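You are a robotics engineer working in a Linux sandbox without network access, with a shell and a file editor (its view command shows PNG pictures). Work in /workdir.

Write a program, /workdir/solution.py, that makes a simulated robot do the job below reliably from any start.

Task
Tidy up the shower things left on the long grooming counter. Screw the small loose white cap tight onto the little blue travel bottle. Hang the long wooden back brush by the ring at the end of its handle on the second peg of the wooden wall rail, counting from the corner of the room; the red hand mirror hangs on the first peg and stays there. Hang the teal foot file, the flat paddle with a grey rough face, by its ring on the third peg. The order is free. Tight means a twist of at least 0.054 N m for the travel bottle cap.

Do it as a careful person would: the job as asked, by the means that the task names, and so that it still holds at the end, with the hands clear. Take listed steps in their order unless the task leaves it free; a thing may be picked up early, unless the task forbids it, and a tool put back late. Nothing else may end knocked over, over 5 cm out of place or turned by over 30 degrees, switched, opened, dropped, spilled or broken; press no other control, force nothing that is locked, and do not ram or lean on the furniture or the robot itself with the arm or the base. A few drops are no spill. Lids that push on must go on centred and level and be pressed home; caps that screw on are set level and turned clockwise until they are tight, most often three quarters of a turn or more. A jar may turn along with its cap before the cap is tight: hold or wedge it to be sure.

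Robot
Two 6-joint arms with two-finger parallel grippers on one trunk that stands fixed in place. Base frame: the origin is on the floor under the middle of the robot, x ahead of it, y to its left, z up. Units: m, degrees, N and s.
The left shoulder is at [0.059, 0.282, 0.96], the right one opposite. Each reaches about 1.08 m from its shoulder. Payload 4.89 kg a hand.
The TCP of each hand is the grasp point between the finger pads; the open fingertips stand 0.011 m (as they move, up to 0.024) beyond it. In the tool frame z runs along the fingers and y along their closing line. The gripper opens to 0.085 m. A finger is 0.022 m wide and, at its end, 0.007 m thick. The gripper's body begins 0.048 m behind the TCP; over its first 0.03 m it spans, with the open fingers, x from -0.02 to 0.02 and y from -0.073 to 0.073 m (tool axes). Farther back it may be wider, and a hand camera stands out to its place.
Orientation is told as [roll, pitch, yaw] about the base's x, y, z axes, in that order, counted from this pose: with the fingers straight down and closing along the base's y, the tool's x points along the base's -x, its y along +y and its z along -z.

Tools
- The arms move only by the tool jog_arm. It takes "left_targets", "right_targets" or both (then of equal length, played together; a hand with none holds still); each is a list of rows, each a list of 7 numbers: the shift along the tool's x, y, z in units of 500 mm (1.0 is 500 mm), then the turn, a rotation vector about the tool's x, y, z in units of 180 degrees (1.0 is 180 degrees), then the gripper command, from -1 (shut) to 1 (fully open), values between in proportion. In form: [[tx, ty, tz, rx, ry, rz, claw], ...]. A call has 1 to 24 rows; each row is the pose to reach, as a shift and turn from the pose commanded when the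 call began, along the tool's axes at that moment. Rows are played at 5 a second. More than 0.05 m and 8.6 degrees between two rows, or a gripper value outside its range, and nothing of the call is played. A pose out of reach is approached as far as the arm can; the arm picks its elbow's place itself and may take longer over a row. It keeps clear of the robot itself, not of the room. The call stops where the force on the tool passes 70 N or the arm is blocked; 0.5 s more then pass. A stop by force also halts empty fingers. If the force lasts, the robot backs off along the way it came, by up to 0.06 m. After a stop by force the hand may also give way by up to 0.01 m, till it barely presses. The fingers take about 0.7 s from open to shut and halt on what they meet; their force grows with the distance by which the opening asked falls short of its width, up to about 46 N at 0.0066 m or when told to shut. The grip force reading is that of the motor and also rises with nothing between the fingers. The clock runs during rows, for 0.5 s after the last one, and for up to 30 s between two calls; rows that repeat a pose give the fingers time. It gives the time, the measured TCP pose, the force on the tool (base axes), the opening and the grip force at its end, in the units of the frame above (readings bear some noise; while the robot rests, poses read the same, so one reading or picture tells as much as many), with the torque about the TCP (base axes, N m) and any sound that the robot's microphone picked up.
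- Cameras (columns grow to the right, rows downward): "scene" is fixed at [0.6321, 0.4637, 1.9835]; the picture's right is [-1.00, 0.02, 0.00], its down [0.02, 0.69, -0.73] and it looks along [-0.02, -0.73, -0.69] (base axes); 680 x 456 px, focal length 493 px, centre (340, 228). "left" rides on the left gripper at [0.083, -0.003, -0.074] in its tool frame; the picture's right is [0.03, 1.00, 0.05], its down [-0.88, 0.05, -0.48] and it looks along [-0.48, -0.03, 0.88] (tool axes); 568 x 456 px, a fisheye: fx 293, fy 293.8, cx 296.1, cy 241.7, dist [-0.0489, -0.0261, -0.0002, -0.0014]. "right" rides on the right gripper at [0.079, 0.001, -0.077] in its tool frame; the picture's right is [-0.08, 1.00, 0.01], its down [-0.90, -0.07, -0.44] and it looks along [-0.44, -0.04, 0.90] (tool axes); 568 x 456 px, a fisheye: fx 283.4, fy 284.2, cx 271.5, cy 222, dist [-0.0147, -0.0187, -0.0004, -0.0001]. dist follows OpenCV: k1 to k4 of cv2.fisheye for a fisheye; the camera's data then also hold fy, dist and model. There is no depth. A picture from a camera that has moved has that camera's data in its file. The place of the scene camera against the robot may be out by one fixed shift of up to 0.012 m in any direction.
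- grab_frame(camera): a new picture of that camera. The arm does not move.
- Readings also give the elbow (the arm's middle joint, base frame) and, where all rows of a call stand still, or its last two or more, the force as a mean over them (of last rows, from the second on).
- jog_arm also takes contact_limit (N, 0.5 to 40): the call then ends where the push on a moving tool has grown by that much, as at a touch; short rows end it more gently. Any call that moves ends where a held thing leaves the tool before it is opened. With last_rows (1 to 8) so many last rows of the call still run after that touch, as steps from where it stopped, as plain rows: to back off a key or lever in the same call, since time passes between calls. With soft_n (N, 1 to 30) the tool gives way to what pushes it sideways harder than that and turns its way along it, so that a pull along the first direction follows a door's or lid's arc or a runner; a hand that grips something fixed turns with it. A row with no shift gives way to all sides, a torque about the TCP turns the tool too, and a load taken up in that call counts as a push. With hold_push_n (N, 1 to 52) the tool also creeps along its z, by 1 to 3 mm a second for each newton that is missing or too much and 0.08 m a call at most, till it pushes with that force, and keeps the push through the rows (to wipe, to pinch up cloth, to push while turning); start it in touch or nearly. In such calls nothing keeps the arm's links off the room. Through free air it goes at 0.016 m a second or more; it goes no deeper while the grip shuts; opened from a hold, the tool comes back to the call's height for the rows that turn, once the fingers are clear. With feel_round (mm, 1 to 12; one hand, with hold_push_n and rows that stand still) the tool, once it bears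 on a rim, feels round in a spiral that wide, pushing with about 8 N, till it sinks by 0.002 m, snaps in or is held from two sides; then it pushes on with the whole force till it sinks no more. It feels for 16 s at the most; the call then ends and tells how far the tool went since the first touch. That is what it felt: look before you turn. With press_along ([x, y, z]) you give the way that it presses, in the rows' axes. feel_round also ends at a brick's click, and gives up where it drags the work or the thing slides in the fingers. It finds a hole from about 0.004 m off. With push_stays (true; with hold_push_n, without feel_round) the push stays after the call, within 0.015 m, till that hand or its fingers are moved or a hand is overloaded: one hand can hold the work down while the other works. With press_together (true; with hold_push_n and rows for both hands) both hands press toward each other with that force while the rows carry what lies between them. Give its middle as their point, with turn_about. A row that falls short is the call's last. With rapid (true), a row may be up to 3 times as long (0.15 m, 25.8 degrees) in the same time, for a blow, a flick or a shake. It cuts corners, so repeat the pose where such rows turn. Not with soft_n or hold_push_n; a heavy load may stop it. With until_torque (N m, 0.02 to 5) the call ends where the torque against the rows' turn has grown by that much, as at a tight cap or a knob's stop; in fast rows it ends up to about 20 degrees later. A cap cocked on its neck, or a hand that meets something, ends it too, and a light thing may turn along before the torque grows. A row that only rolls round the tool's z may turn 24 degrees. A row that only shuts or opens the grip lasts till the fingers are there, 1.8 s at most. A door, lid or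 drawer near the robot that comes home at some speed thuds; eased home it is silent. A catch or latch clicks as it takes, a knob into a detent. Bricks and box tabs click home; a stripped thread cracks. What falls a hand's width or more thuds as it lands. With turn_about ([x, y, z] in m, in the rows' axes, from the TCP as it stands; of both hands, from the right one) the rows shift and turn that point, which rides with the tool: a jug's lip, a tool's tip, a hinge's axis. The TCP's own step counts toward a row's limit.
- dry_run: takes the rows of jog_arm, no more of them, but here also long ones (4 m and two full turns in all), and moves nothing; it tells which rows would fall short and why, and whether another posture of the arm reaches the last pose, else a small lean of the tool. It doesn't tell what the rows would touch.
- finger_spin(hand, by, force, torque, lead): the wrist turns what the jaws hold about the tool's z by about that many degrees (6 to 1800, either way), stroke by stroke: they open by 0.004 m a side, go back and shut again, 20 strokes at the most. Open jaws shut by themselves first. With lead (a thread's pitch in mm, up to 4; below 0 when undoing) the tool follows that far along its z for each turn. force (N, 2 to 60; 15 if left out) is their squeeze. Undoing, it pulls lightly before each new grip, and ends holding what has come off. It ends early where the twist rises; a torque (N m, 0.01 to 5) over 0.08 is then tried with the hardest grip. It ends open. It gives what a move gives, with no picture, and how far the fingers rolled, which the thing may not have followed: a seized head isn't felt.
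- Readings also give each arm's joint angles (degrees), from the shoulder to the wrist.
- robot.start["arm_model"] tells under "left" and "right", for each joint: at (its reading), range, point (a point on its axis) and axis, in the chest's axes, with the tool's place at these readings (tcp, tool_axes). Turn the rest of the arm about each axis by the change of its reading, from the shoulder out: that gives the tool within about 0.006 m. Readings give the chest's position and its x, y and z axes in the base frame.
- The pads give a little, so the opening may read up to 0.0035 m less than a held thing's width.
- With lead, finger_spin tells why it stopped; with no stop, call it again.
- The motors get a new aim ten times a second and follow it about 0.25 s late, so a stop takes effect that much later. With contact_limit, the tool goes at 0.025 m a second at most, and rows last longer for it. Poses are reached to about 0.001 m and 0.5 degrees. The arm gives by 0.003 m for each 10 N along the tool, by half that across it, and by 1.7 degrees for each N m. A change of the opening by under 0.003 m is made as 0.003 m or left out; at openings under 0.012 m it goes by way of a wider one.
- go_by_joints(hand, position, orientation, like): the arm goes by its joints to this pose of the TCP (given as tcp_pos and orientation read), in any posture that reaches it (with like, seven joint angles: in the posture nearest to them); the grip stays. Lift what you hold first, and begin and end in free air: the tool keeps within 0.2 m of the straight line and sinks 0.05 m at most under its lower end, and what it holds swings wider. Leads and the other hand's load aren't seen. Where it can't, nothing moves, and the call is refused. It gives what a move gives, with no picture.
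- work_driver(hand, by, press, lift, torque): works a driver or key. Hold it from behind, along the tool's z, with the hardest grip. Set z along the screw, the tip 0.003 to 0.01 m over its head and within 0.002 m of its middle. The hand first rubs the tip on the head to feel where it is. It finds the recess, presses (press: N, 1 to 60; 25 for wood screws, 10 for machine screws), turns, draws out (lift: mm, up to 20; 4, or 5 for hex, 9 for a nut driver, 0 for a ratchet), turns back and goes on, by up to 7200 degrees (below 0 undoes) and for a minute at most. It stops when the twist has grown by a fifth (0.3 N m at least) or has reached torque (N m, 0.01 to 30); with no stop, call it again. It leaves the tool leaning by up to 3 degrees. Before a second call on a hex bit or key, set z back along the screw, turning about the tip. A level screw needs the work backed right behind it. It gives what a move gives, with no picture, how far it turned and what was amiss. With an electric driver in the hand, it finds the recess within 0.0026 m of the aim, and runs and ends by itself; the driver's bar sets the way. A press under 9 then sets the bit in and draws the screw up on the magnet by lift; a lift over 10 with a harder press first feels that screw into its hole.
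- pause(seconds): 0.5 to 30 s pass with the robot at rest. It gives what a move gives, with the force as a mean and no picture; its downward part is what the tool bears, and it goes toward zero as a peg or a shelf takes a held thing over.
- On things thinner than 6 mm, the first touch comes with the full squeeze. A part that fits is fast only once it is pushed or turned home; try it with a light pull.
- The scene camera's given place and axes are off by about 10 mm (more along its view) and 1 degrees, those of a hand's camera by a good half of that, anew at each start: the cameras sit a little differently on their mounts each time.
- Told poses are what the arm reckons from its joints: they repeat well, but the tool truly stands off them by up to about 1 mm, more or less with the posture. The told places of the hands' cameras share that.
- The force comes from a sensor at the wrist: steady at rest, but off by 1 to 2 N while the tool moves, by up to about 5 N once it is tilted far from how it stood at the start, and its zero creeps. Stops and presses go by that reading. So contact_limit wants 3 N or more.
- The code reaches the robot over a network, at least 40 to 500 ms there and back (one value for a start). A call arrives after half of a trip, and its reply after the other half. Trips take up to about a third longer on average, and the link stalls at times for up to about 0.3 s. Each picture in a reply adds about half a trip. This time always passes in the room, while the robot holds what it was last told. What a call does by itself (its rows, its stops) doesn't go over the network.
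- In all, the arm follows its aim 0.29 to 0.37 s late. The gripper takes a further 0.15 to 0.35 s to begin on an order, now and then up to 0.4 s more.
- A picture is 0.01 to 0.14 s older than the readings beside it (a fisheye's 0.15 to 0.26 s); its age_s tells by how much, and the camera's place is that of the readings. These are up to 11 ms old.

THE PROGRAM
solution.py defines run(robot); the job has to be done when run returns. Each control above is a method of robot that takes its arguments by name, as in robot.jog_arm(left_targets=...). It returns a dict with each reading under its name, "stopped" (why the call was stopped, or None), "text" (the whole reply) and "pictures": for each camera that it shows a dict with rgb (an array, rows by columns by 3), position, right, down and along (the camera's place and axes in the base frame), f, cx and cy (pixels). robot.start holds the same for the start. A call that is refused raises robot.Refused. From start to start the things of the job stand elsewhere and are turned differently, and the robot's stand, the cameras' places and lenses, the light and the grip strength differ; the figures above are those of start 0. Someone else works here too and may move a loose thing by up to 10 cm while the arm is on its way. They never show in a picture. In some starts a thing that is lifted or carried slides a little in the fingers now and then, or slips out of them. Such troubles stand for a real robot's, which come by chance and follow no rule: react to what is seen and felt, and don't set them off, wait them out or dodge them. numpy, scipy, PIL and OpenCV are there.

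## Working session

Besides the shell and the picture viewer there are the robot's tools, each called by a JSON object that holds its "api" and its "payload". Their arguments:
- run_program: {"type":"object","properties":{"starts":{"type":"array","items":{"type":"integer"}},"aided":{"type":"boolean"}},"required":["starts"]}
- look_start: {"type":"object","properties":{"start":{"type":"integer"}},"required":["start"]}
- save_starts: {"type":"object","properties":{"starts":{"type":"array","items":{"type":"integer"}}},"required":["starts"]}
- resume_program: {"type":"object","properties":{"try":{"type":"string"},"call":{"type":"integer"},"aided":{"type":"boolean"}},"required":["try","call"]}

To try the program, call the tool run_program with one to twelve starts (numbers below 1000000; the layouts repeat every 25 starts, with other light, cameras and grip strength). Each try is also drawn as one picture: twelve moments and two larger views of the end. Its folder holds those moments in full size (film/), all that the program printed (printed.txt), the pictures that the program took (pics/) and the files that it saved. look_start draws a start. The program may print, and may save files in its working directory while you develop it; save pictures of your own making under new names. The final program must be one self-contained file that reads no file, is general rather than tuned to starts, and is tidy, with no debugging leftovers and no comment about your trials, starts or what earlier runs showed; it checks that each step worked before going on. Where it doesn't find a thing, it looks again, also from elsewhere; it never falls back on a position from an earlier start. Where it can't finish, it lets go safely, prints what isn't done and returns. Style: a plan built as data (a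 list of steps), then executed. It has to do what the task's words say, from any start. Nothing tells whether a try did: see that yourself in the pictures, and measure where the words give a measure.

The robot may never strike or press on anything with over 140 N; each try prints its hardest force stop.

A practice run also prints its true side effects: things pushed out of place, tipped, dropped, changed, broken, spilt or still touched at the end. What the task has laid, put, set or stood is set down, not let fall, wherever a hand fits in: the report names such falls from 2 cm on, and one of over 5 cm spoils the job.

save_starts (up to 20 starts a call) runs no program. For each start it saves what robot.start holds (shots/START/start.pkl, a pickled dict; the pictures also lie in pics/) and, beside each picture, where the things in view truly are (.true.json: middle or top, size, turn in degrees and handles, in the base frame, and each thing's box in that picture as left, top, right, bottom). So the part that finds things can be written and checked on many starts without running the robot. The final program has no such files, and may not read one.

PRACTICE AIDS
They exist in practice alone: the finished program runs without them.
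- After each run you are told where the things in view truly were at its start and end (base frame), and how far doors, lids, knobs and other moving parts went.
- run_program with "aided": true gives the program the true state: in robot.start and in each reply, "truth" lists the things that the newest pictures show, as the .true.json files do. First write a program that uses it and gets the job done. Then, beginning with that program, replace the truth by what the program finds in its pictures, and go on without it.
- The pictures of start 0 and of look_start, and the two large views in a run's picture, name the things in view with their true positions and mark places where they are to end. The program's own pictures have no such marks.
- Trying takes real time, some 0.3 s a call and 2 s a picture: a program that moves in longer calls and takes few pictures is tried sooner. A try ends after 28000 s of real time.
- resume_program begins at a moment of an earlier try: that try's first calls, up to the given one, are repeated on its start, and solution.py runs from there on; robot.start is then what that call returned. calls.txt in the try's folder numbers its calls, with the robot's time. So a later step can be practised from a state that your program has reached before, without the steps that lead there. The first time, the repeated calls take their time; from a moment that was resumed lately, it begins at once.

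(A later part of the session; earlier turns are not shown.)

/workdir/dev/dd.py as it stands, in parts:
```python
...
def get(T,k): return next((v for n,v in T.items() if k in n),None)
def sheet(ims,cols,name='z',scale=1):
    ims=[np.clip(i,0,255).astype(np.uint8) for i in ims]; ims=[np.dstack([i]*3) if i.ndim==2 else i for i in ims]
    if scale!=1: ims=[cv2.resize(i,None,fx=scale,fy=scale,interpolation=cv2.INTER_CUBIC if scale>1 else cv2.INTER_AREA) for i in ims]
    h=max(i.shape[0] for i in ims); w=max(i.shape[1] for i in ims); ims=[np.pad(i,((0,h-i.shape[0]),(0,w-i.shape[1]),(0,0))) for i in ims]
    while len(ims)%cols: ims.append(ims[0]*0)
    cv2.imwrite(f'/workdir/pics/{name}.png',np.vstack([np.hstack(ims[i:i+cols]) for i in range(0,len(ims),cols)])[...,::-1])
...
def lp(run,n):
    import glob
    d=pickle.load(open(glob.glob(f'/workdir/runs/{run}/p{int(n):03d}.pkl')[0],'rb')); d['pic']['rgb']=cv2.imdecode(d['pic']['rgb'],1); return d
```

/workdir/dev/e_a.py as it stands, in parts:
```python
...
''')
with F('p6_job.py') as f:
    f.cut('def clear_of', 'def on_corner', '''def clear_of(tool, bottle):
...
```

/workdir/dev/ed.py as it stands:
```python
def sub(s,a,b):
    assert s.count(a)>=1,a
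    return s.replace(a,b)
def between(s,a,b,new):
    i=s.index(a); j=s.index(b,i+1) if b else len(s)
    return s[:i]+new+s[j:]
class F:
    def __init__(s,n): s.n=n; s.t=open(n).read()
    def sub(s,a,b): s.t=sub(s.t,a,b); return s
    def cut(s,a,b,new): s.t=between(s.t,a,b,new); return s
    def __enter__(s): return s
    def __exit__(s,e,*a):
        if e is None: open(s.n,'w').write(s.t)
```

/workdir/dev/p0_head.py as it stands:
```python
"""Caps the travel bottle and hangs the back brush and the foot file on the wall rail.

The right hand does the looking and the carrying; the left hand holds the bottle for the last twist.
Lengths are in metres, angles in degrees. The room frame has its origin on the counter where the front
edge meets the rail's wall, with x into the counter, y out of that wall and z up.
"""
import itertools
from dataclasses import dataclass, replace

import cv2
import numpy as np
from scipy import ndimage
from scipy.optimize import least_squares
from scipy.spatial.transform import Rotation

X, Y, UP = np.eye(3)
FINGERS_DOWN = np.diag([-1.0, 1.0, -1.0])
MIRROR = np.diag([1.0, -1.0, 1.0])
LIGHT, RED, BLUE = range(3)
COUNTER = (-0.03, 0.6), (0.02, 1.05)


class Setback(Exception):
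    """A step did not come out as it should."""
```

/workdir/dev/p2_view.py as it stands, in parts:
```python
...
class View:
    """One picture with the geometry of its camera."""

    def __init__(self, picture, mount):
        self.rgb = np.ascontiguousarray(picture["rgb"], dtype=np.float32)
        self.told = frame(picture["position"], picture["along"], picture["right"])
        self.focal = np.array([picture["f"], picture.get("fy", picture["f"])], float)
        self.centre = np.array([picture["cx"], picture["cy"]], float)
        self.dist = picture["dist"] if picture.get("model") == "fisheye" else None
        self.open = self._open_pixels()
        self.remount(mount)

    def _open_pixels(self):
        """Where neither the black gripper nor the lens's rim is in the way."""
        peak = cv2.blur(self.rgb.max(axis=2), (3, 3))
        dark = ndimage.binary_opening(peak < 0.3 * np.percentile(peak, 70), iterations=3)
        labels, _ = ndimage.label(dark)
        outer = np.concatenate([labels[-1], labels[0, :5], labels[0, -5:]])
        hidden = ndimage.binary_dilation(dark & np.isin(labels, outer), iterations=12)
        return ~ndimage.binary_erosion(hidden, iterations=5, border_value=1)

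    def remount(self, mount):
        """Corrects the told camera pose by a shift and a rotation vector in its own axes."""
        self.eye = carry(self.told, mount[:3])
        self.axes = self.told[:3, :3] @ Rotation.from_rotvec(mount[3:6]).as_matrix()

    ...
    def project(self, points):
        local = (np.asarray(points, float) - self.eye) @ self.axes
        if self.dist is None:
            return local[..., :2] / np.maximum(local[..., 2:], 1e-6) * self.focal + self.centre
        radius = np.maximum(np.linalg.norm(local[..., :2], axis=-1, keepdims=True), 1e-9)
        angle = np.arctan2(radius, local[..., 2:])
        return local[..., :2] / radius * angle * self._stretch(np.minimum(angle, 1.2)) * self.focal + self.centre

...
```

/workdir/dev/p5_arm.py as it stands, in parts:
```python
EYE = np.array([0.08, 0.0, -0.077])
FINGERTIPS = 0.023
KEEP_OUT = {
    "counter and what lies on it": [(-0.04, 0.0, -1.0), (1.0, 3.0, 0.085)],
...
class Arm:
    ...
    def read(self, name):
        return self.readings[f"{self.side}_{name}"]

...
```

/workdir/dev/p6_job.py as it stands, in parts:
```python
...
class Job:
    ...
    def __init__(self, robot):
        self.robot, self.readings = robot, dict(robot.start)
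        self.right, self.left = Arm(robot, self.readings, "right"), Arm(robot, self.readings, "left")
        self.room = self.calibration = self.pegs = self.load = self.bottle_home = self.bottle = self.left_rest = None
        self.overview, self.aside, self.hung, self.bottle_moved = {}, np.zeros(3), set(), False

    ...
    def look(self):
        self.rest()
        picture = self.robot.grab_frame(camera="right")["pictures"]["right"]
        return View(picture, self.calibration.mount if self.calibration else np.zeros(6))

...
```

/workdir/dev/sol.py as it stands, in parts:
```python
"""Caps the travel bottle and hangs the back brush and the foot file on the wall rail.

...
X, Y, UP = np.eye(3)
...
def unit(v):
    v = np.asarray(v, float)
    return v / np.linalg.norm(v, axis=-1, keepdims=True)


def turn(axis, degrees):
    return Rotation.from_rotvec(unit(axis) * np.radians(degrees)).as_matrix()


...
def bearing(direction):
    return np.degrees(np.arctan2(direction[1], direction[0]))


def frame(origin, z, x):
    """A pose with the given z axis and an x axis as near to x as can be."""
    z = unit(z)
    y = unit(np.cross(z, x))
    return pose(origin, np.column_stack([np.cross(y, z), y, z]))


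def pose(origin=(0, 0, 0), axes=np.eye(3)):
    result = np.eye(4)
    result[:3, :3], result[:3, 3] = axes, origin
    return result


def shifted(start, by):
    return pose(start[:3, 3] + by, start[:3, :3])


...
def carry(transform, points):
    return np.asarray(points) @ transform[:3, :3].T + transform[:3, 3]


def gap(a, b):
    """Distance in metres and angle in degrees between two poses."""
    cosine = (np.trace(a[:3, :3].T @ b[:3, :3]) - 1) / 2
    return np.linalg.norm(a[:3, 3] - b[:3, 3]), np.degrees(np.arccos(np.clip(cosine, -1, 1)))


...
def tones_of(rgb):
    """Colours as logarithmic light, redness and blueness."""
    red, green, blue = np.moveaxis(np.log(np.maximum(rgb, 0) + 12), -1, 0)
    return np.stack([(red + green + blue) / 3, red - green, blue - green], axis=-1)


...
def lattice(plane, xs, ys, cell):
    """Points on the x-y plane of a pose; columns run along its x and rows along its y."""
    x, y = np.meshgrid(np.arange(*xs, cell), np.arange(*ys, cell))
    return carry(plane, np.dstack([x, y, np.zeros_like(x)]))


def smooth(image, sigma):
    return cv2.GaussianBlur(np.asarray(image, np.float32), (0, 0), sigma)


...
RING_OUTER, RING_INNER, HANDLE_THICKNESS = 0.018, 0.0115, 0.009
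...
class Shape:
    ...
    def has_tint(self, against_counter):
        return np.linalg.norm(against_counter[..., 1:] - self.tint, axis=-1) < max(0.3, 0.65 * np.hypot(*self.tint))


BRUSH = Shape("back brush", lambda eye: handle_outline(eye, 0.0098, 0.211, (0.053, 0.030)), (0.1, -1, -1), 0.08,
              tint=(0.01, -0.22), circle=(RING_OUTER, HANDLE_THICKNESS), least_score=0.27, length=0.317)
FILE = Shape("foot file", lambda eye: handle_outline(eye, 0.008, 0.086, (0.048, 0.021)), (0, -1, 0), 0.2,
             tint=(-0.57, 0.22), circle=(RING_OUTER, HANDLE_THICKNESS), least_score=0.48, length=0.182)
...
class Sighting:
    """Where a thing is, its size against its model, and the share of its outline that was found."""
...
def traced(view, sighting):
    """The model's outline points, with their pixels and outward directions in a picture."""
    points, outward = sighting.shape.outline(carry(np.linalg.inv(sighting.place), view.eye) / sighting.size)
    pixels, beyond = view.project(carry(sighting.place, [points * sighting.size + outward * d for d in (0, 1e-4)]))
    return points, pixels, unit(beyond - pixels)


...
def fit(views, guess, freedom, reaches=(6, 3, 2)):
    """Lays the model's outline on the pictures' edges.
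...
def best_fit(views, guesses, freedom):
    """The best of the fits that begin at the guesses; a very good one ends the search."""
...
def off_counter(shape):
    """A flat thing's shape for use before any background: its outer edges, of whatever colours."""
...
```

View /workdir/pics/z.png

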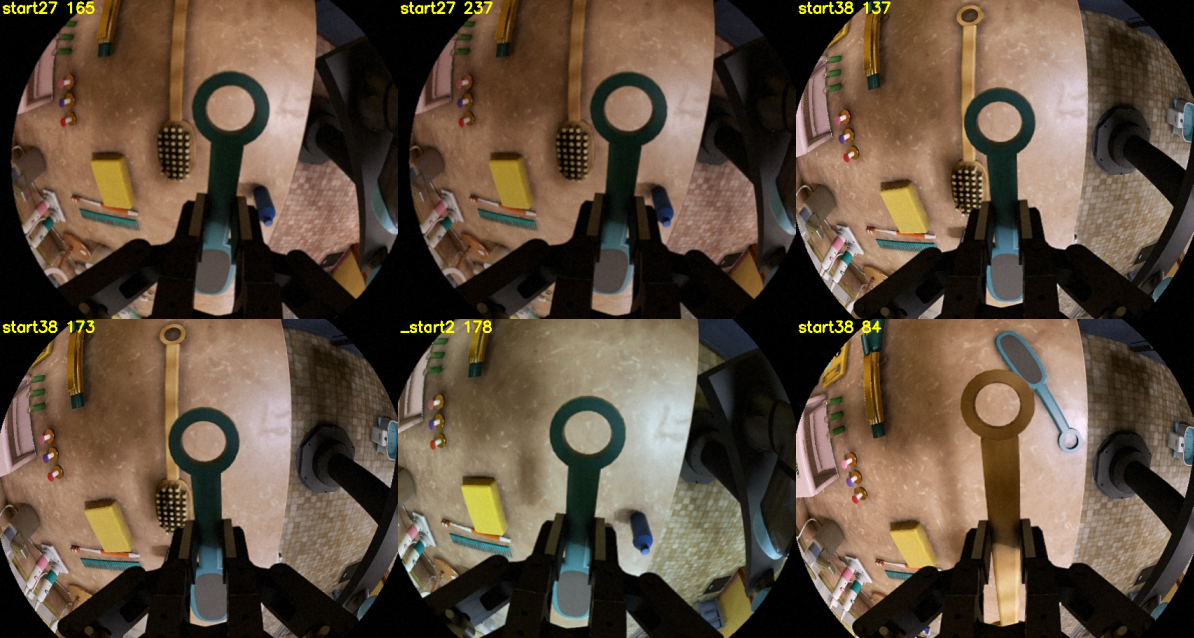

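```bash
cd /workdir/dev && cat > t25.py <<'P'
from dd import *; from sol import *
for r,n in (('023_start27',165),('023_start38',137),('022_start2',178),('023_start38',84)):
    d=lp(r,n); v=View(d['pic'],d['mount']); p=v.project(carry(d['tool'],[(x,0,0.018) for x in (0.02,0.03,0.04,0.075)])).astype(int); print(r,n,v.open[p[:,1],p[:,0]])
P
python3 t25.py
cat > e_b.py <<'P'
from ed import F
with F('p2_view.py') as f:
    f.sub('def __init__(self, picture, mount):','def __init__(self, picture, mount, tool):')
    f.sub('''        self.open = self._open_pixels()
        self.remount(mount)

    def _open_pixels(self):''','''        self.remount(mount)
        self.open = self._open_pixels(self.project(carry(tool, (0.017, 0, FINGERTIPS)))[1])

    def _open_pixels(self, fingers_from):''')
    f.sub('''        labels, _ = ndimage.label(dark)
''','''        rows, columns = np.indices(dark.shape)
        dark &= (rows > fingers_from) | (np.hypot(columns - self.centre[0], rows - self.centre[1]) > 0.8 * self.focal[0])
        labels, _ = ndimage.label(dark)
''')
with F('p5_arm.py') as f:
    f.sub('EYE = np.array([0.08, 0.0, -0.077])\nFINGERTIPS = 0.023\n','')
with F('p0_head.py') as f:
    f.sub('MIRROR =','EYE = np.array([0.08, 0.0, -0.077])\nFINGERTIPS = 0.023\nMIRROR =')
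with F('p6_job.py') as f:
    f.sub('if self.calibration else np.zeros(6))','if self.calibration else np.zeros(6), self.right.tool)')
P
python3 e_b.py; ./mk.sh; cat >> dd.py <<'P'
def view(run,n):
    import sol
    d=lp(run,n); v=sol.View(d['pic'],d['mount'],d['tool']); v.d=d; return v
def shots(run,label):
    import re
    L=open(f'/workdir/runs/{run}/log.txt').read(); L=L[L.index('SHOTS '+label):]
    return [view(run,n) for n in re.findall(r'^(\d+) PIC',L,re.M)[:10]]
def truth_of(vs,key): return get({t['name']:t for v in vs for t in v.d['truth']},key)
P
cat > t25.py <<'P'
from dd import *; from sol import *
for r,n,sh,x in (('023_start27',165,FILE,.06),('023_start38',137,FILE,.06),('022_start2',178,FILE,.06),('023_start38',84,BRUSH,.08)):
    v=view(r,n); T=v.d['tool']; f=best_fit([v],[Sighting(off_counter(sh),T@pose((x,0,0.02),turn(X,180)))],(0.01, 0.003, 0.005, 1, 2, 2, 0)); print(f.support,carry(np.linalg.inv(T),f.point)*1000)
vs=shots('023_start31','file'); sheet([v.rgb for v in vs[4:]],3,scale=0.8)
P
python3 t25.py
```

```text
023_start27 165 [False False False False]
023_start38 137 [False False False  True]
022_start2 178 [False False False  True]
023_start38 84 [ True  True  True  True]
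0.9803921568627451 [60.8  0.3 19.9]
0.9411764705882353 [59.8  0.9 19.1]
0.9607843137254902 [60.4  0.1 19.7]
0.9803921568627451 [79.5  1.3 18.5]
```

View /workdir/pics/z.png

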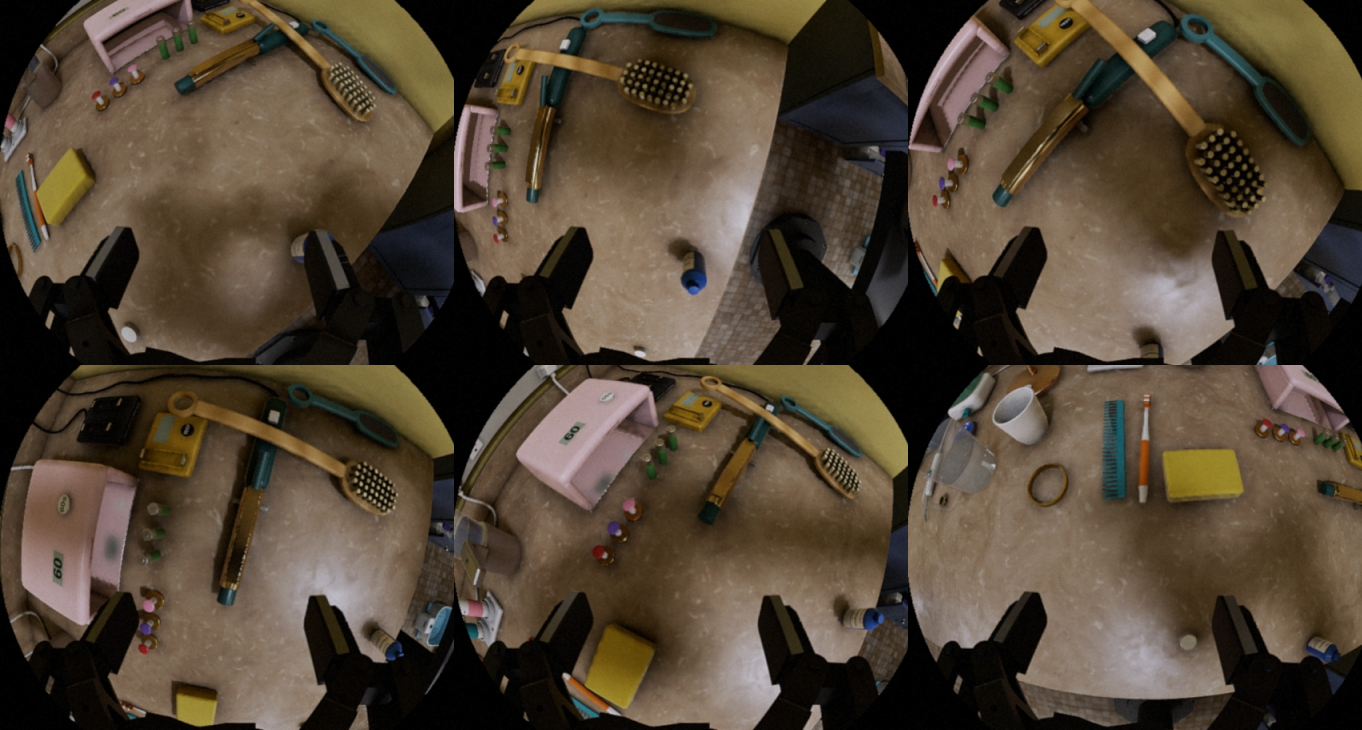

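```bash
cd /workdir/dev && cat > t26.py <<'P'
from dd import *; from sol import *
def novelty(view, earlier):
    now, then = (tones_of(smooth(v.rgb, 1)) for v in (view, earlier))
    then += np.median((now - then)[view.open], axis=0)
    change = np.min([np.linalg.norm((now - np.roll(then, shift, (0, 1))) * (0.2, 1, 1), axis=2) for shift in itertools.product((-2, -1, 0, 1, 2), repeat=2)], axis=0)
    return change
if __name__=='__main__':
    ims=[]
    for s in (31,28,33,34):
        r=f'023_start{s}'; A=shots(r,'before'); B=shots(r,'file')
        for i in (5,7):
            c=novelty(B[i],A[i]); ims+= [B[i].rgb[:300],c[:300]*1200*B[i].open[:300]]
    sheet(ims,4,scale=0.65)
P
python3 t26.py
```

```text
(no output)
```

View /workdir/pics/z.png

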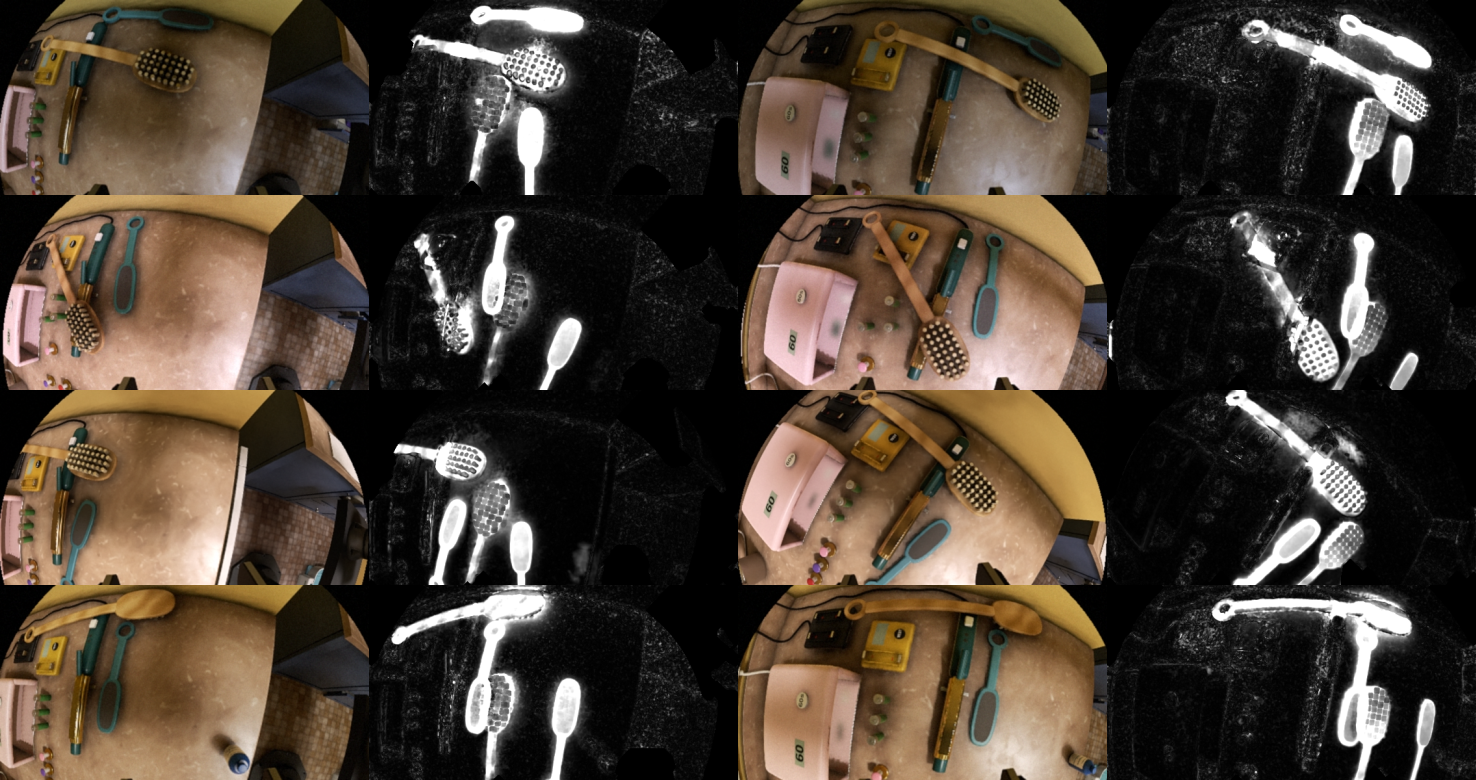

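```bash
cd /workdir/dev && cat > fallen.py <<'P'
from sol import *
import copy


def silhouette(view, earlier, shape):
    """A copy of a picture that is white only where the shape's colour has come since an earlier one from that pose."""
    now, then = (tones_of(smooth(picture.rgb, 1)) for picture in (view, earlier))
    then += np.median((now - then)[view.open], axis=0)
    change = np.min([np.linalg.norm((now - np.roll(then, shift, (0, 1))) * (0.2, 1, 1), axis=2)
                     for shift in itertools.product(range(-2, 3), repeat=2)], axis=0)
    against = now - np.median(now[view.open], axis=0)
    fresh = (smooth(change, 1) > 0.07) & (against[..., 1:] @ self_tint(shape) > 0.4) & shape.has_tint(against)
    fresh = ndimage.binary_fill_holes(ndimage.binary_closing(ndimage.binary_opening(fresh), iterations=3))
    result = copy.copy(view)
    result.rgb = np.dstack([smooth(fresh, 1) * 12] * 3)
    return result

def self_tint(shape): return np.array(shape.tint) / np.dot(shape.tint, shape.tint)

def outer(shape, hue, contrast):
    def outline(eye):
        points, outward = shape.outline(eye)
        keep = np.hypot(points[:, 0], points[:, 1]) > RING_INNER + 0.001
        return points[keep], outward[keep]
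    return replace(shape, outline=outline, hue=hue, contrast=contrast)


def find_fallen(views, earlier, shape, room, dbg=None):
    masks = [silhouette(view, old, shape) for view, old in zip(views, earlier)]
    cell = 0.005
    points = np.array([lattice(shifted(room, UP * z), (0, 0.6), (0, 0.8), cell) for z in np.arange(0, 0.13, cell)])
    inside, count = 0, 0
    for mask in masks:
        rgb, seen = mask.read(mask.project(points.reshape(-1, points.shape[2], 3)))
        inside, count = inside + seen * rgb[..., 0] / 12, count + seen
    share = np.reshape(inside / (count + 0.5), points.shape[:3]).T ** 2
    hull = np.argwhere(share > 0.45) * cell
    if len(hull) < 20:
        return None
    dice = np.random.default_rng(0)
    edge, outward = shape.outline(UP)
    body = (edge - outward * 0.005)[::3] * (1, 1, 0) + X * (shape.length - 0.05)
    guesses = []
    for head, other in dice.choice(hull, (6000, 2)):
        if np.linalg.norm((other - head)[:2]) > 0.05:
            along = unit(other - head)
            place = frame(head, UP - along * along[2], along)
            guesses.append((ndimage.map_coordinates(share, carry(place, body).T / cell, order=1, mode="nearest").mean(), place))
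    guesses.sort(key=lambda guess: -guess[0])
    best = []
    for score, place in guesses[:3]:
        for roll in (0, 40, -40, 80):
            guess = Sighting(outer(shape, (1, 0, 0), 0.2), room @ place @ pose(X * (shape.length - 0.05), turn(X, roll)))
            rough = fit(masks, guess, (0.02, 0.02, 0.02, 20, 8, 8, 0), (16, 8, 4))
            fine = fit(views, replace(rough, shape=outer(shape, None, 0.06)), (0.005, 0.005, 0.005, 10, 3, 3, 0), (4, 3, 2))
            best.append((fine.support, rough.support, score, rough, fine))
    best.sort(key=lambda b: -b[0])
    if dbg is not None: dbg.update(masks=masks, best=best, hull=len(hull))
    return replace(best[0][-1], shape=shape)
P
cat > t27.py <<'P'
from dd import *; from fallen import *; import time,sys
from multiprocessing import Pool
def job(a):
    s,label,shape,key=a; r=f'023_start{s}'; A=shots(r,'before'); B=shots(r,label); room=B[0].d['room']; t=truth_of(B,key); dbg={}; t0=time.time()
    f=find_fallen(B,A,shape,room,dbg); v=B[7]; im=v.rgb.copy()
    if f is None: return f'{s} {label} None',im[:330]
    e=carry(np.linalg.inv(f.place),t['centre'])+X*(t['size'][0]/2-0.018); b=dbg['best']
    for q in traced(v,f)[1]: cv2.circle(im,tuple(int(round(x)) for x in q),1,(255,0,0),-1)
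    im[...,2]+=dbg['masks'][7].rgb[...,0]*8
    return f'{s} {label} hull {dbg["hull"]} sup {[round(x[0],2) for x in b[::3]]} rough {b[0][1]:.2f} cover {b[0][2]:.2f} err {e*1000} yaw {(bearing(-f.place[:3,0])-t["yaw"]+180)%360-180:.0f} tilt {np.degrees(np.arccos(f.place[2,2])):.0f}/{t["tilt"]} {time.time()-t0:.0f}s'.replace('np.float64',''),im[:330]
J=[(s,*x) for s in (26,27,28,29,31,32,33,34,35,38) for x in (('brush',BRUSH,'back brush'),('file',FILE,'foot file')) if (s,x[0]) not in ((26,'brush'),(27,'file'),(38,'file'))]
R=Pool(2).map(job,J)
for r in R: print(r[0])
sheet([r[1] for r in R],4,scale=0.65)
P
time python3 t27.py
```

```text
Traceback (most recent call last):
  File "/workdir/dev/t27.py", line 12, in <module>
    R=Pool(2).map(job,J)
_pickle.PicklingError: Can't pickle <function <lambda> at 0x7efc8f837ba0>: attribute lookup <lambda> on sol failed

real	0m0.478s
user	0m0.629s
sys	0m0.055s
```

View /workdir/pics/z.png

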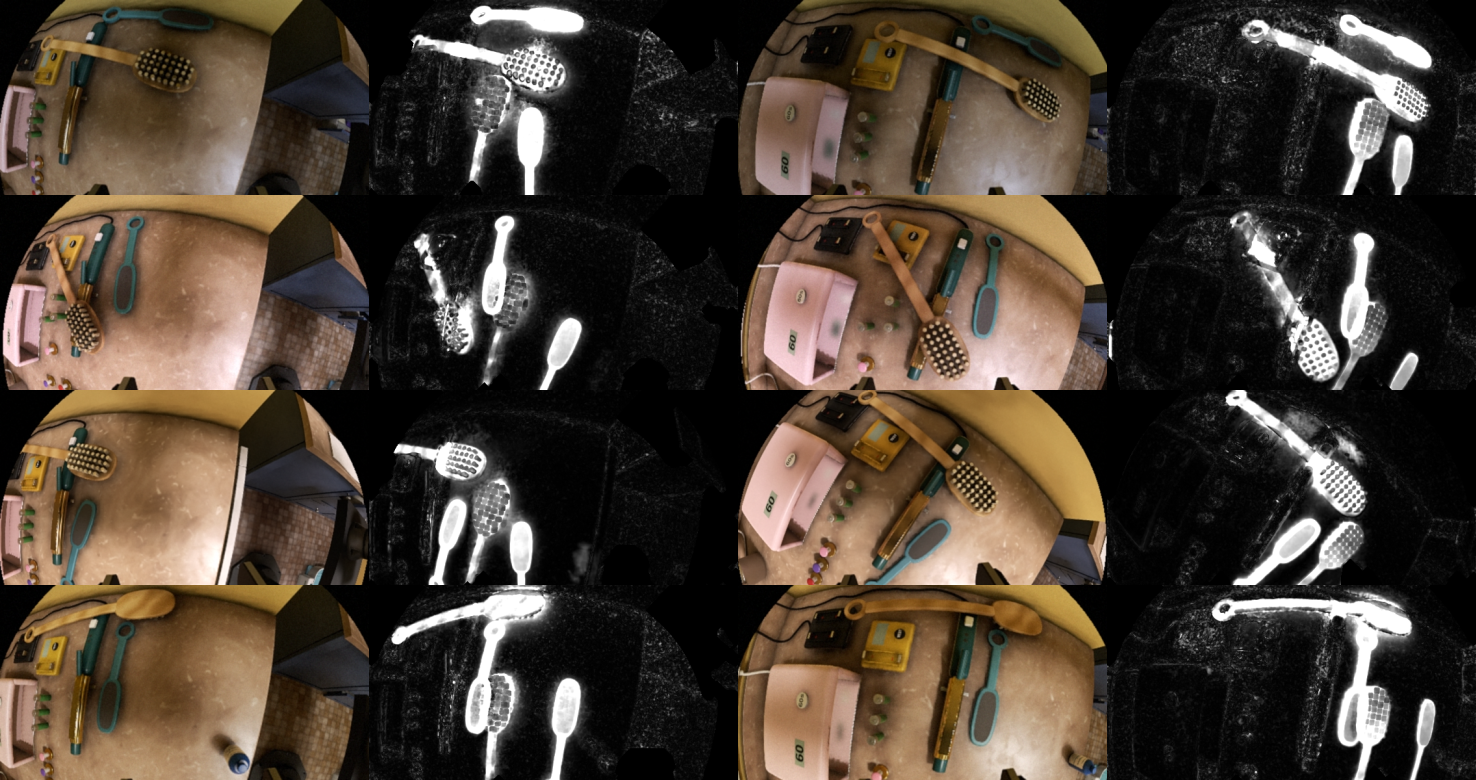

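```bash
cd /workdir/dev && sed -i 's/s,label,shape,key=a;/s,label,shape,key=J[a];/; s/map(job,J)/map(job,range(len(J)))/' t27.py && time python3 t27.py
```

```text
26 file hull 942 sup [(0.85), (0.84), (0.76), (0.74)] rough 0.71 cover 0.61 err [ 1.1  0.3 -1.3] yaw -0 tilt 17/17 6s
27 brush hull 1554 sup [(0.81), (0.81), (0.8), (0.78)] rough 0.43 cover 0.54 err [0.6 0.6 7.9] yaw 0 tilt 1/0 6s
28 brush hull 2613 sup [(0.87), (0.83), (0.8), (0.64)] rough 0.39 cover 0.55 err [0.1 0.1 7. ] yaw -0 tilt 1/0 6s
28 file hull 1181 sup [(0.88), (0.88), (0.87), (0.86)] rough 0.90 cover 0.74 err [ 1.5  0.3 -0.8] yaw -0 tilt 1/0 5s
29 brush hull 3775 sup [(0.61), (0.55), (0.55), (0.51)] rough 0.24 cover 0.55 err [ 59.5  -4.9 -13.6] yaw 180 tilt 22/173 5s
29 file hull 793 sup [(0.86), (0.85), (0.8), (0.77)] rough 0.77 cover 0.59 err [1.9 0.6 0.9] yaw -0 tilt 2/180 6s
31 brush hull 3629 sup [(0.68), (0.67), (0.66), (0.62)] rough 0.21 cover 0.68 err [2.5 1.2 6.3] yaw 177 tilt 14/12 5s
31 file hull 1070 sup [(0.95), (0.95), (0.95), (0.76)] rough 0.90 cover 0.62 err [ 0.5 -0.8 -1.6] yaw 0 tilt 9/171 6s
32 brush hull 1478 sup [(0.87), (0.87), (0.84), (0.8)] rough 0.50 cover 0.59 err [1.7 0.  8.8] yaw -1 tilt 1/0 5s
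32 file hull 859 sup [(0.94), (0.94), (0.93), (0.86)] rough 0.88 cover 0.71 err [ 2.2  0.  -0.2] yaw -0 tilt 1/0 5s
33 brush hull 4947 sup [(0.88), (0.82), (0.75), (0.72)] rough 0.43 cover 0.73 err [ 0.6 -0.8  5.4] yaw 0 tilt 2/0 5s
33 file hull 809 sup [(0.94), (0.94), (0.91), (0.89)] rough 0.94 cover 0.70 err [ 1.2 -0.5 -1.2] yaw -1 tilt 1/0 5s
34 brush hull 3288 sup [(0.57), (0.55), (0.54), (0.5)] rough 0.10 cover 0.60 err [-133.3   53.1  -85.2] yaw -102 tilt 64/172 5s
34 file hull 989 sup [(0.91), (0.9), (0.87), (0.85)] rough 0.87 cover 0.64 err [ 1.9  0.2 -2. ] yaw -0 tilt 2/180 5s
35 brush hull 4630 sup [(0.84), (0.83), (0.83), (0.68)] rough 0.47 cover 0.75 err [ 1.   0.6 -9.3] yaw 0 tilt 8/172 5s
35 file hull 1242 sup [(0.93), (0.9), (0.83), (0.49)] rough 0.87 cover 0.78 err [ 1.1  0.3 -0.5] yaw -0 tilt 1/180 5s
38 brush hull 2917 sup [(0.86), (0.86), (0.85), (0.67)] rough 0.48 cover 0.61 err [ 1.6 -0.5  7.2] yaw 0 tilt 2/0 5s
real	0m52.997s
user	1m35.095s
sys	0m4.527s
```

```bash
cd /workdir/dev && cat > t28.py <<'P'
from dd import *; from fallen import *
ims=[]
for s in (29,31,34):
    r=f'023_start{s}'; A=shots(r,'before'); B=shots(r,'brush')
    for i in (5,7,8):
        m=silhouette(B[i],A[i],BRUSH); im=B[i].rgb*140/np.median(B[i].rgb[B[i].open]); e=(m.rgb[...,0]>6); e=e^ndimage.binary_erosion(e); im[e]=(0,0,255); ims.append(im[:290])
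sheet(ims,3,scale=0.75)
P
python3 t28.py
```

```text
(no output)
```

View /workdir/pics/z.png

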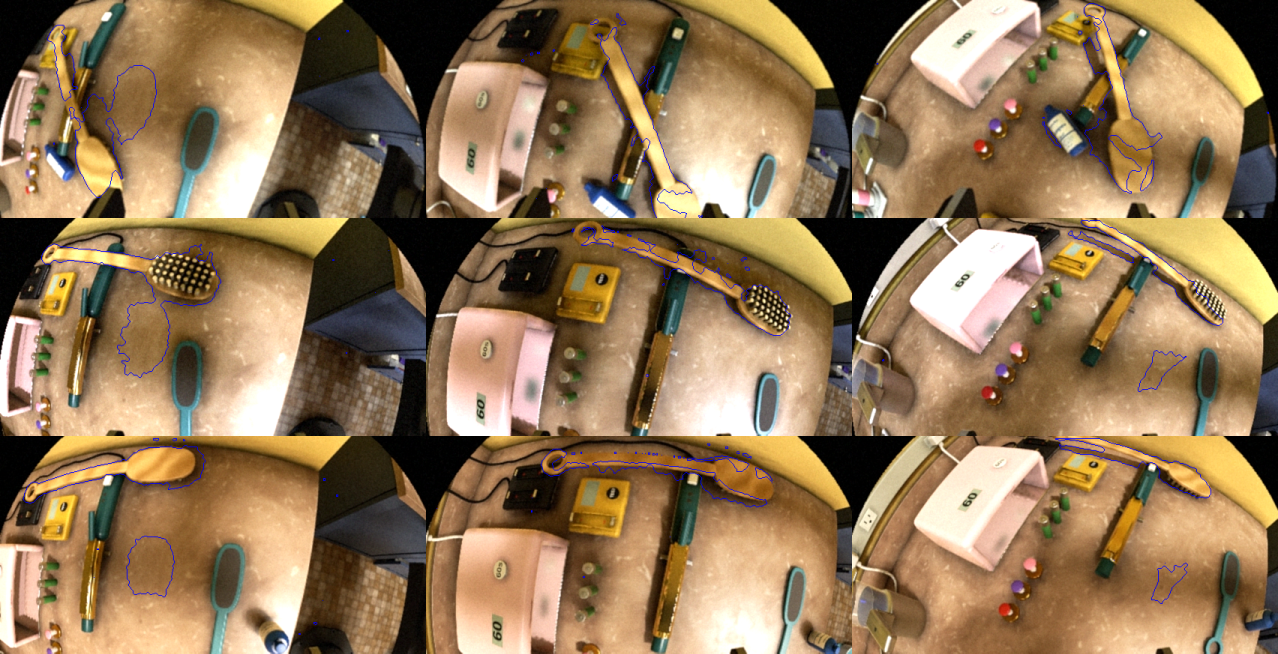

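```bash
cd /workdir/dev && python3 - <<'P'
from ed import F
with F('fallen.py') as f:
    f.sub('@ self_tint(shape) > 0.4) & shape.has_tint(against)','@ unit(shape.tint) > TH)')
    f.sub('import copy','import copy,os\nTH=float(os.environ.get("TH",0.2))')
with F('t27.py') as f:
    f.sub('R=Pool(2)','J=[j for j in J if len(sys.argv)<2 or j[1]==sys.argv[1]]\nR=Pool(2)')
P
for t in 0.14 0.2; do TH=$t python3 t27.py brush; done
```

```text
27 brush hull 827 sup [(0.67), (0.6), (0.57), (0.56)] rough 0.16 cover 0.27 err [51.6  3.7  5.7] yaw 180 tilt 32/0 5s
28 brush hull 1865 sup [(0.77), (0.61), (0.6), (0.59)] rough 0.30 cover 0.44 err [-2.1  0.5  9.1] yaw -0 tilt 1/0 5s
29 brush hull 5154 sup [(0.84), (0.82), (0.73), (0.52)] rough 0.36 cover 0.65 err [ 0.9  1.7 -6.7] yaw 0 tilt 11/173 5s
31 brush hull 3477 sup [(0.75), (0.72), (0.66), (0.65)] rough 0.23 cover 0.69 err [-0.6 -2.2  7.8] yaw 178 tilt 17/12 5s
32 brush hull 674 sup [(0.87), (0.85), (0.76), (0.69)] rough 0.41 cover 0.30 err [1.7 0.1 8.8] yaw -1 tilt 0/0 5s
33 brush hull 4076 sup [(0.89), (0.85), (0.72), (0.55)] rough 0.39 cover 0.63 err [ 0.5 -0.6  5.4] yaw 0 tilt 2/0 5s
34 brush hull 4443 sup [(0.6), (0.56), (0.54), (0.53)] rough 0.08 cover 0.76 err [-119.    66.8  -86.9] yaw -91 tilt 64/172 6s
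35 brush hull 4588 sup [(0.83), (0.82), (0.82), (0.59)] rough 0.42 cover 0.70 err [ 0.9  0.6 -9.4] yaw 0 tilt 8/172 5s
38 brush hull 1522 sup [(0.86), (0.86), (0.85), (0.85)] rough 0.44 cover 0.53 err [ 1.6 -0.5  7.1] yaw 0 tilt 1/0 5s
27 brush hull 318 sup [(0.62), (0.59), (0.58), (0.57)] rough 0.09 cover 0.15 err [41.1 16.4 -3. ] yaw 179 tilt 85/0 5s
28 brush hull 460 sup [(0.55), (0.54), (0.53), (0.51)] rough 0.08 cover 0.16 err [-70.5   7.9  15.6] yaw 3 tilt 58/0 5s
29 brush hull 4524 sup [(0.84), (0.83), (0.75), (0.55)] rough 0.40 cover 0.61 err [ 1.3  0.6 -6.4] yaw 1 tilt 8/173 5s
31 brush hull 2177 sup [(0.8), (0.78), (0.76), (0.74)] rough 0.46 cover 0.54 err [ 0.6 -1.5  7.8] yaw -0 tilt 14/12 5s
32 brush hull 146 sup [(0.75), (0.73), (0.66), (0.61)] rough 0.23 cover 0.13 err [-8.9 -3.5  6.3] yaw -0 tilt 29/0 5s
33 brush hull 2165 sup [(0.89), (0.88), (0.82), (0.76)] rough 0.42 cover 0.49 err [ 0.6 -0.9  5.6] yaw 0 tilt 4/0 5s
34 brush hull 3774 sup [(0.6), (0.57), (0.55), (0.52)] rough 0.12 cover 0.79 err [-133.8   50.3  -93.4] yaw -99 tilt 67/172 5s
35 brush hull 2300 sup [(0.83), (0.55), (0.51), (0.48)] rough 0.31 cover 0.46 err [ 0.9  0.3 -9.7] yaw 0 tilt 8/172 5s
38 brush hull 587 sup [(0.86), (0.85), (0.62), (0.56)] rough 0.35 cover 0.25 err [ 1.7 -0.4  6.9] yaw 0 tilt 1/0 5s
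```

```bash
cd /workdir/dev && python3 - <<'P'
from ed import F
with F('fallen.py') as f:
    f.sub('@ unit(shape.tint) > TH)','@ self_tint(shape) > TH)')
    f.cut('    dice = np.random', None, '''    edge, outward = shape.outline(UP)
    within, around = ((edge + outward * by)[::3] * (1, 1, 0) for by in (-0.005, 0.015))

    def cover(place):
        inside, outside = (ndimage.map_coordinates(share, carry(place, ring).T / cell, order=1) for ring in (within, around))
        return np.mean(inside - 0.5 * outside)

    places = []
    for head, other in np.random.default_rng(0).choice(hull, (8000, 2)):
        if np.linalg.norm((other - head)[:2]) > 0.05:
            along = unit(other - head)
            places.append(frame(head + along * (shape.length - 0.05 - RING_OUTER * 0), UP - along * along[2], along))
    guesses = []
    for place in sorted(places, key=cover, reverse=True):
        if len(guesses) < 12 and all(np.any(np.greater(gap(place, other), (0.02, 6))) for other in guesses):
            guesses.append(place)
    def settle(place):
        rough = fit(masks, Sighting(outer(shape, (1, 0, 0), 0.2), place), (0.02, 0.02, 0.02, 20, 8, 8, 0), (16, 8, 4))
        fine = fit(views, replace(rough, shape=outer(shape, None, CT)), (0.005, 0.005, 0.005, 10, 3, 3, 0), (6, 4, 2))
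        return fine.support, rough.support, cover(np.linalg.inv(room)@fine.place), rough, fine
    best = sorted([settle(room @ place) for place in guesses], key=lambda b: -b[0])
    best += [settle(best[0][-1].place @ pose(axes=turn(X, roll))) for roll in (45, -45, 90)]
    best.sort(key=lambda b: -b[0])
    if dbg is not None: dbg.update(masks=masks, best=best, hull=len(hull))
    return replace(best[0][-1], shape=shape)
''')
    f.sub('import copy,os','import copy,os\nCT=float(os.environ.get("CT",0.06))')
P
TH=0.3 python3 t27.py brush;  TH=0.3 CT=0.12 python3 t27.py
```

```text
27 brush hull 2058 sup [(0.82), (0.81), (0.8), (0.67), (0.64)] rough 0.42 cover 0.59 err [0.6 0.7 7.8] yaw 0 tilt 1/0 6s
28 brush hull 3759 sup [(0.86), (0.63), (0.61), (0.59), (0.58)] rough 0.35 cover 0.50 err [-0.4  0.3  7.4] yaw -0 tilt 0/0 6s
29 brush hull 5699 sup [(0.83), (0.8), (0.56), (0.54), (0.52)] rough 0.38 cover 0.59 err [ 1.4  0.5 -6.5] yaw 1 tilt 8/173 6s
31 brush hull 4689 sup [(0.85), (0.81), (0.74), (0.73), (0.67)] rough 0.49 cover 0.61 err [ 0.6 -0.9  6.9] yaw -0 tilt 12/12 6s
32 brush hull 2074 sup [(0.87), (0.86), (0.86), (0.73), (0.62)] rough 0.54 cover 0.62 err [1.7 0.6 8.6] yaw -0 tilt 3/0 6s
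33 brush hull 6090 sup [(0.89), (0.82), (0.75), (0.71), (0.62)] rough 0.43 cover 0.58 err [ 0.6 -0.6  5.3] yaw 0 tilt 2/0 6s
34 brush hull 5473 sup [(0.86), (0.84), (0.76), (0.66), (0.64)] rough 0.32 cover 0.55 err [ 2.3 -0.2 -8.9] yaw 0 tilt 9/172 6s
35 brush hull 5479 sup [(0.83), (0.82), (0.71), (0.56), (0.47)] rough 0.42 cover 0.74 err [ 1.   0.5 -9.6] yaw 0 tilt 8/172 6s
38 brush hull 3162 sup [(0.85), (0.85), (0.85), (0.67), (0.64)] rough 0.52 cover 0.66 err [ 1.7 -0.5  7.2] yaw 0 tilt 2/0 6s
26 file hull 1237 sup [(0.85), (0.75), (0.75), (0.74), (0.6)] rough 0.71 cover 0.70 err [ 1.1  0.4 -1.3] yaw -0 tilt 17/17 6s
27 brush hull 2058 sup [(0.79), (0.78), (0.76), (0.58), (0.55)] rough 0.42 cover 0.58 err [0.7 1.  7.6] yaw 0 tilt 3/0 6s
28 brush hull 3759 sup [(0.83), (0.64), (0.54), (0.52), (0.5)] rough 0.35 cover 0.50 err [-0.1  0.2  7.1] yaw -0 tilt 1/0 6s
28 file hull 1333 sup [(0.89), (0.88), (0.62), (0.51), (0.51)] rough 0.91 cover 0.73 err [ 1.5  0.3 -0.8] yaw -0 tilt 2/0 6s
29 brush hull 5699 sup [(0.83), (0.79), (0.46), (0.43), (0.37)] rough 0.38 cover 0.59 err [ 1.5  0.5 -6.8] yaw 1 tilt 8/173 6s
29 file hull 1949 sup [(0.87), (0.86), (0.78), (0.55), (0.54)] rough 0.87 cover 0.72 err [2.  0.6 0.8] yaw -0 tilt 3/180 6s
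31 brush hull 4689 sup [(0.81), (0.81), (0.71), (0.67), (0.61)] rough 0.50 cover 0.61 err [ 0.6 -0.9  7. ] yaw -0 tilt 12/12 6s
31 file hull 1587 sup [(0.96), (0.95), (0.95), (0.75), (0.69)] rough 0.93 cover 0.73 err [ 0.6 -0.7 -1.5] yaw 0 tilt 9/171 6s
32 brush hull 2074 sup [(0.83), (0.83), (0.83), (0.68), (0.54)] rough 0.54 cover 0.62 err [1.6 0.2 8.7] yaw -1 tilt 1/0 6s
32 file hull 1237 sup [(0.94), (0.93), (0.69), (0.56), (0.53)] rough 0.92 cover 0.72 err [ 2.2  0.  -0.2] yaw -0 tilt 1/0 6s
33 brush hull 6090 sup [(0.87), (0.8), (0.72), (0.65), (0.56)] rough 0.41 cover 0.58 err [ 0.5 -0.6  5.5] yaw 0 tilt 1/0 6s
33 file hull 1324 sup [(0.94), (0.94), (0.62), (0.5), (0.46)] rough 0.97 cover 0.77 err [ 1.1 -0.5 -1.2] yaw -1 tilt 1/0 6s
34 brush hull 5473 sup [(0.86), (0.83), (0.73), (0.63), (0.55)] rough 0.32 cover 0.54 err [ 2.1 -0.4 -9. ] yaw 0 tilt 9/172 6s
34 file hull 1437 sup [(0.91), (0.91), (0.85), (0.65), (0.55)] rough 0.89 cover 0.77 err [ 1.9  0.2 -1.9] yaw -0 tilt 2/180 6s
35 brush hull 5479 sup [(0.82), (0.81), (0.77), (0.49), (0.37)] rough 0.41 cover 0.74 err [ 0.9  0.3 -9.6] yaw 0 tilt 8/172 6s
35 file hull 1361 sup [(0.93), (0.9), (0.67), (0.46), (0.43)] rough 0.82 cover 0.78 err [ 1.1  0.3 -0.5] yaw -0 tilt 1/180 6s
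38 brush hull 3162 sup [(0.84), (0.83), (0.79), (0.59), (0.54)] rough 0.52 cover 0.66 err [ 1.8 -0.5  6.8] yaw 0 tilt 1/0 6s
```

```bash
cd /workdir/runs; python3 - <<'P'
import glob,re
for f in sorted(glob.glob('01[5-9]*/log.txt')+glob.glob('02*/log.txt')):
    last={}; L=open(f).read().split('\n'); out=[]
    for i,l in enumerate(L):
        m=re.match(r'\s+TRUE (ack brush|foot file) .*\((.*)\) in hand \[(.*)\]',l)
        if m: last[m[1]]=(m[2].split(', ')[1],m[3])
        m=re.match(r'\s+= best_fit \S*(ack brush|foot file)',l)
        if m and 'hang>measure_ring' in ' '.join(L[i-3:i]).replace('_drop','hang'):
            t,p=last[m[1]]; x,y,z=map(float,p.split(',')); slip='held thing left' in ' '.join(L[i:i+6]) and 'INJ' not in ' '.join(L[i:i+9])
            if slip or int(t)>2 or (m[1]=='foot file' and z>21.6): out.append(f'{m[1][-5:]} tilt {t} x {x} z {z}'+' SLIP'*slip)
    if out: print(f[:-8],out)
P
```

```text
018_start0 [' file tilt 0 x -22.6 z 20.3 SLIP', ' file tilt 180 x -22.0 z 19.9']
019_start2 ['brush tilt 3 x -70.1 z 16.5', ' file tilt 0 x -21.9 z 22.0 SLIP']
019_start5 ['brush tilt 3 x -69.4 z 16.9', ' file tilt 5 x -20.6 z 23.8']
020_start11 ['brush tilt 5 x -69.8 z 19.1', ' file tilt 0 x -22.5 z 22.2']
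020_start25 ['brush tilt 3 x -69.9 z 18.6', ' file tilt 2 x -22.5 z 22.2']
020_start30 [' file tilt 0 x -21.2 z 22.5']
020_start37 ['brush tilt 3 x -69.2 z 16.3']
020_start6 [' file tilt 0 x -23.4 z 22.0']
020_start9 ['brush tilt 5 x -69.7 z 18.9', ' file tilt 0 x -22.5 z 21.9']
022_start1 [' file tilt 1 x -20.4 z 21.7']
022_start11 [' file tilt 4 x -22.6 z 25.0 SLIP']
022_start2 ['brush tilt 7 x -69.6 z 21.8']
022_start5 ['brush tilt 4 x -56.8 z 18.7']
022_start6 ['brush tilt 3 x -69.0 z 18.0', ' file tilt 0 x -21.3 z 21.8']
022_start7 ['brush tilt 4 x -70.0 z 18.7']
022_start9 [' file tilt 0 x -21.7 z 22.1']
023_start27 [' file tilt 4 x -21.3 z 23.4']
023_start28 ['brush tilt 8 x -69.5 z 23.2', ' file tilt 3 x -21.5 z 23.1']
023_start32 ['brush tilt 3 x -70.4 z 15.4']
023_start38 [' file tilt 0 x -22.4 z 21.7']
```

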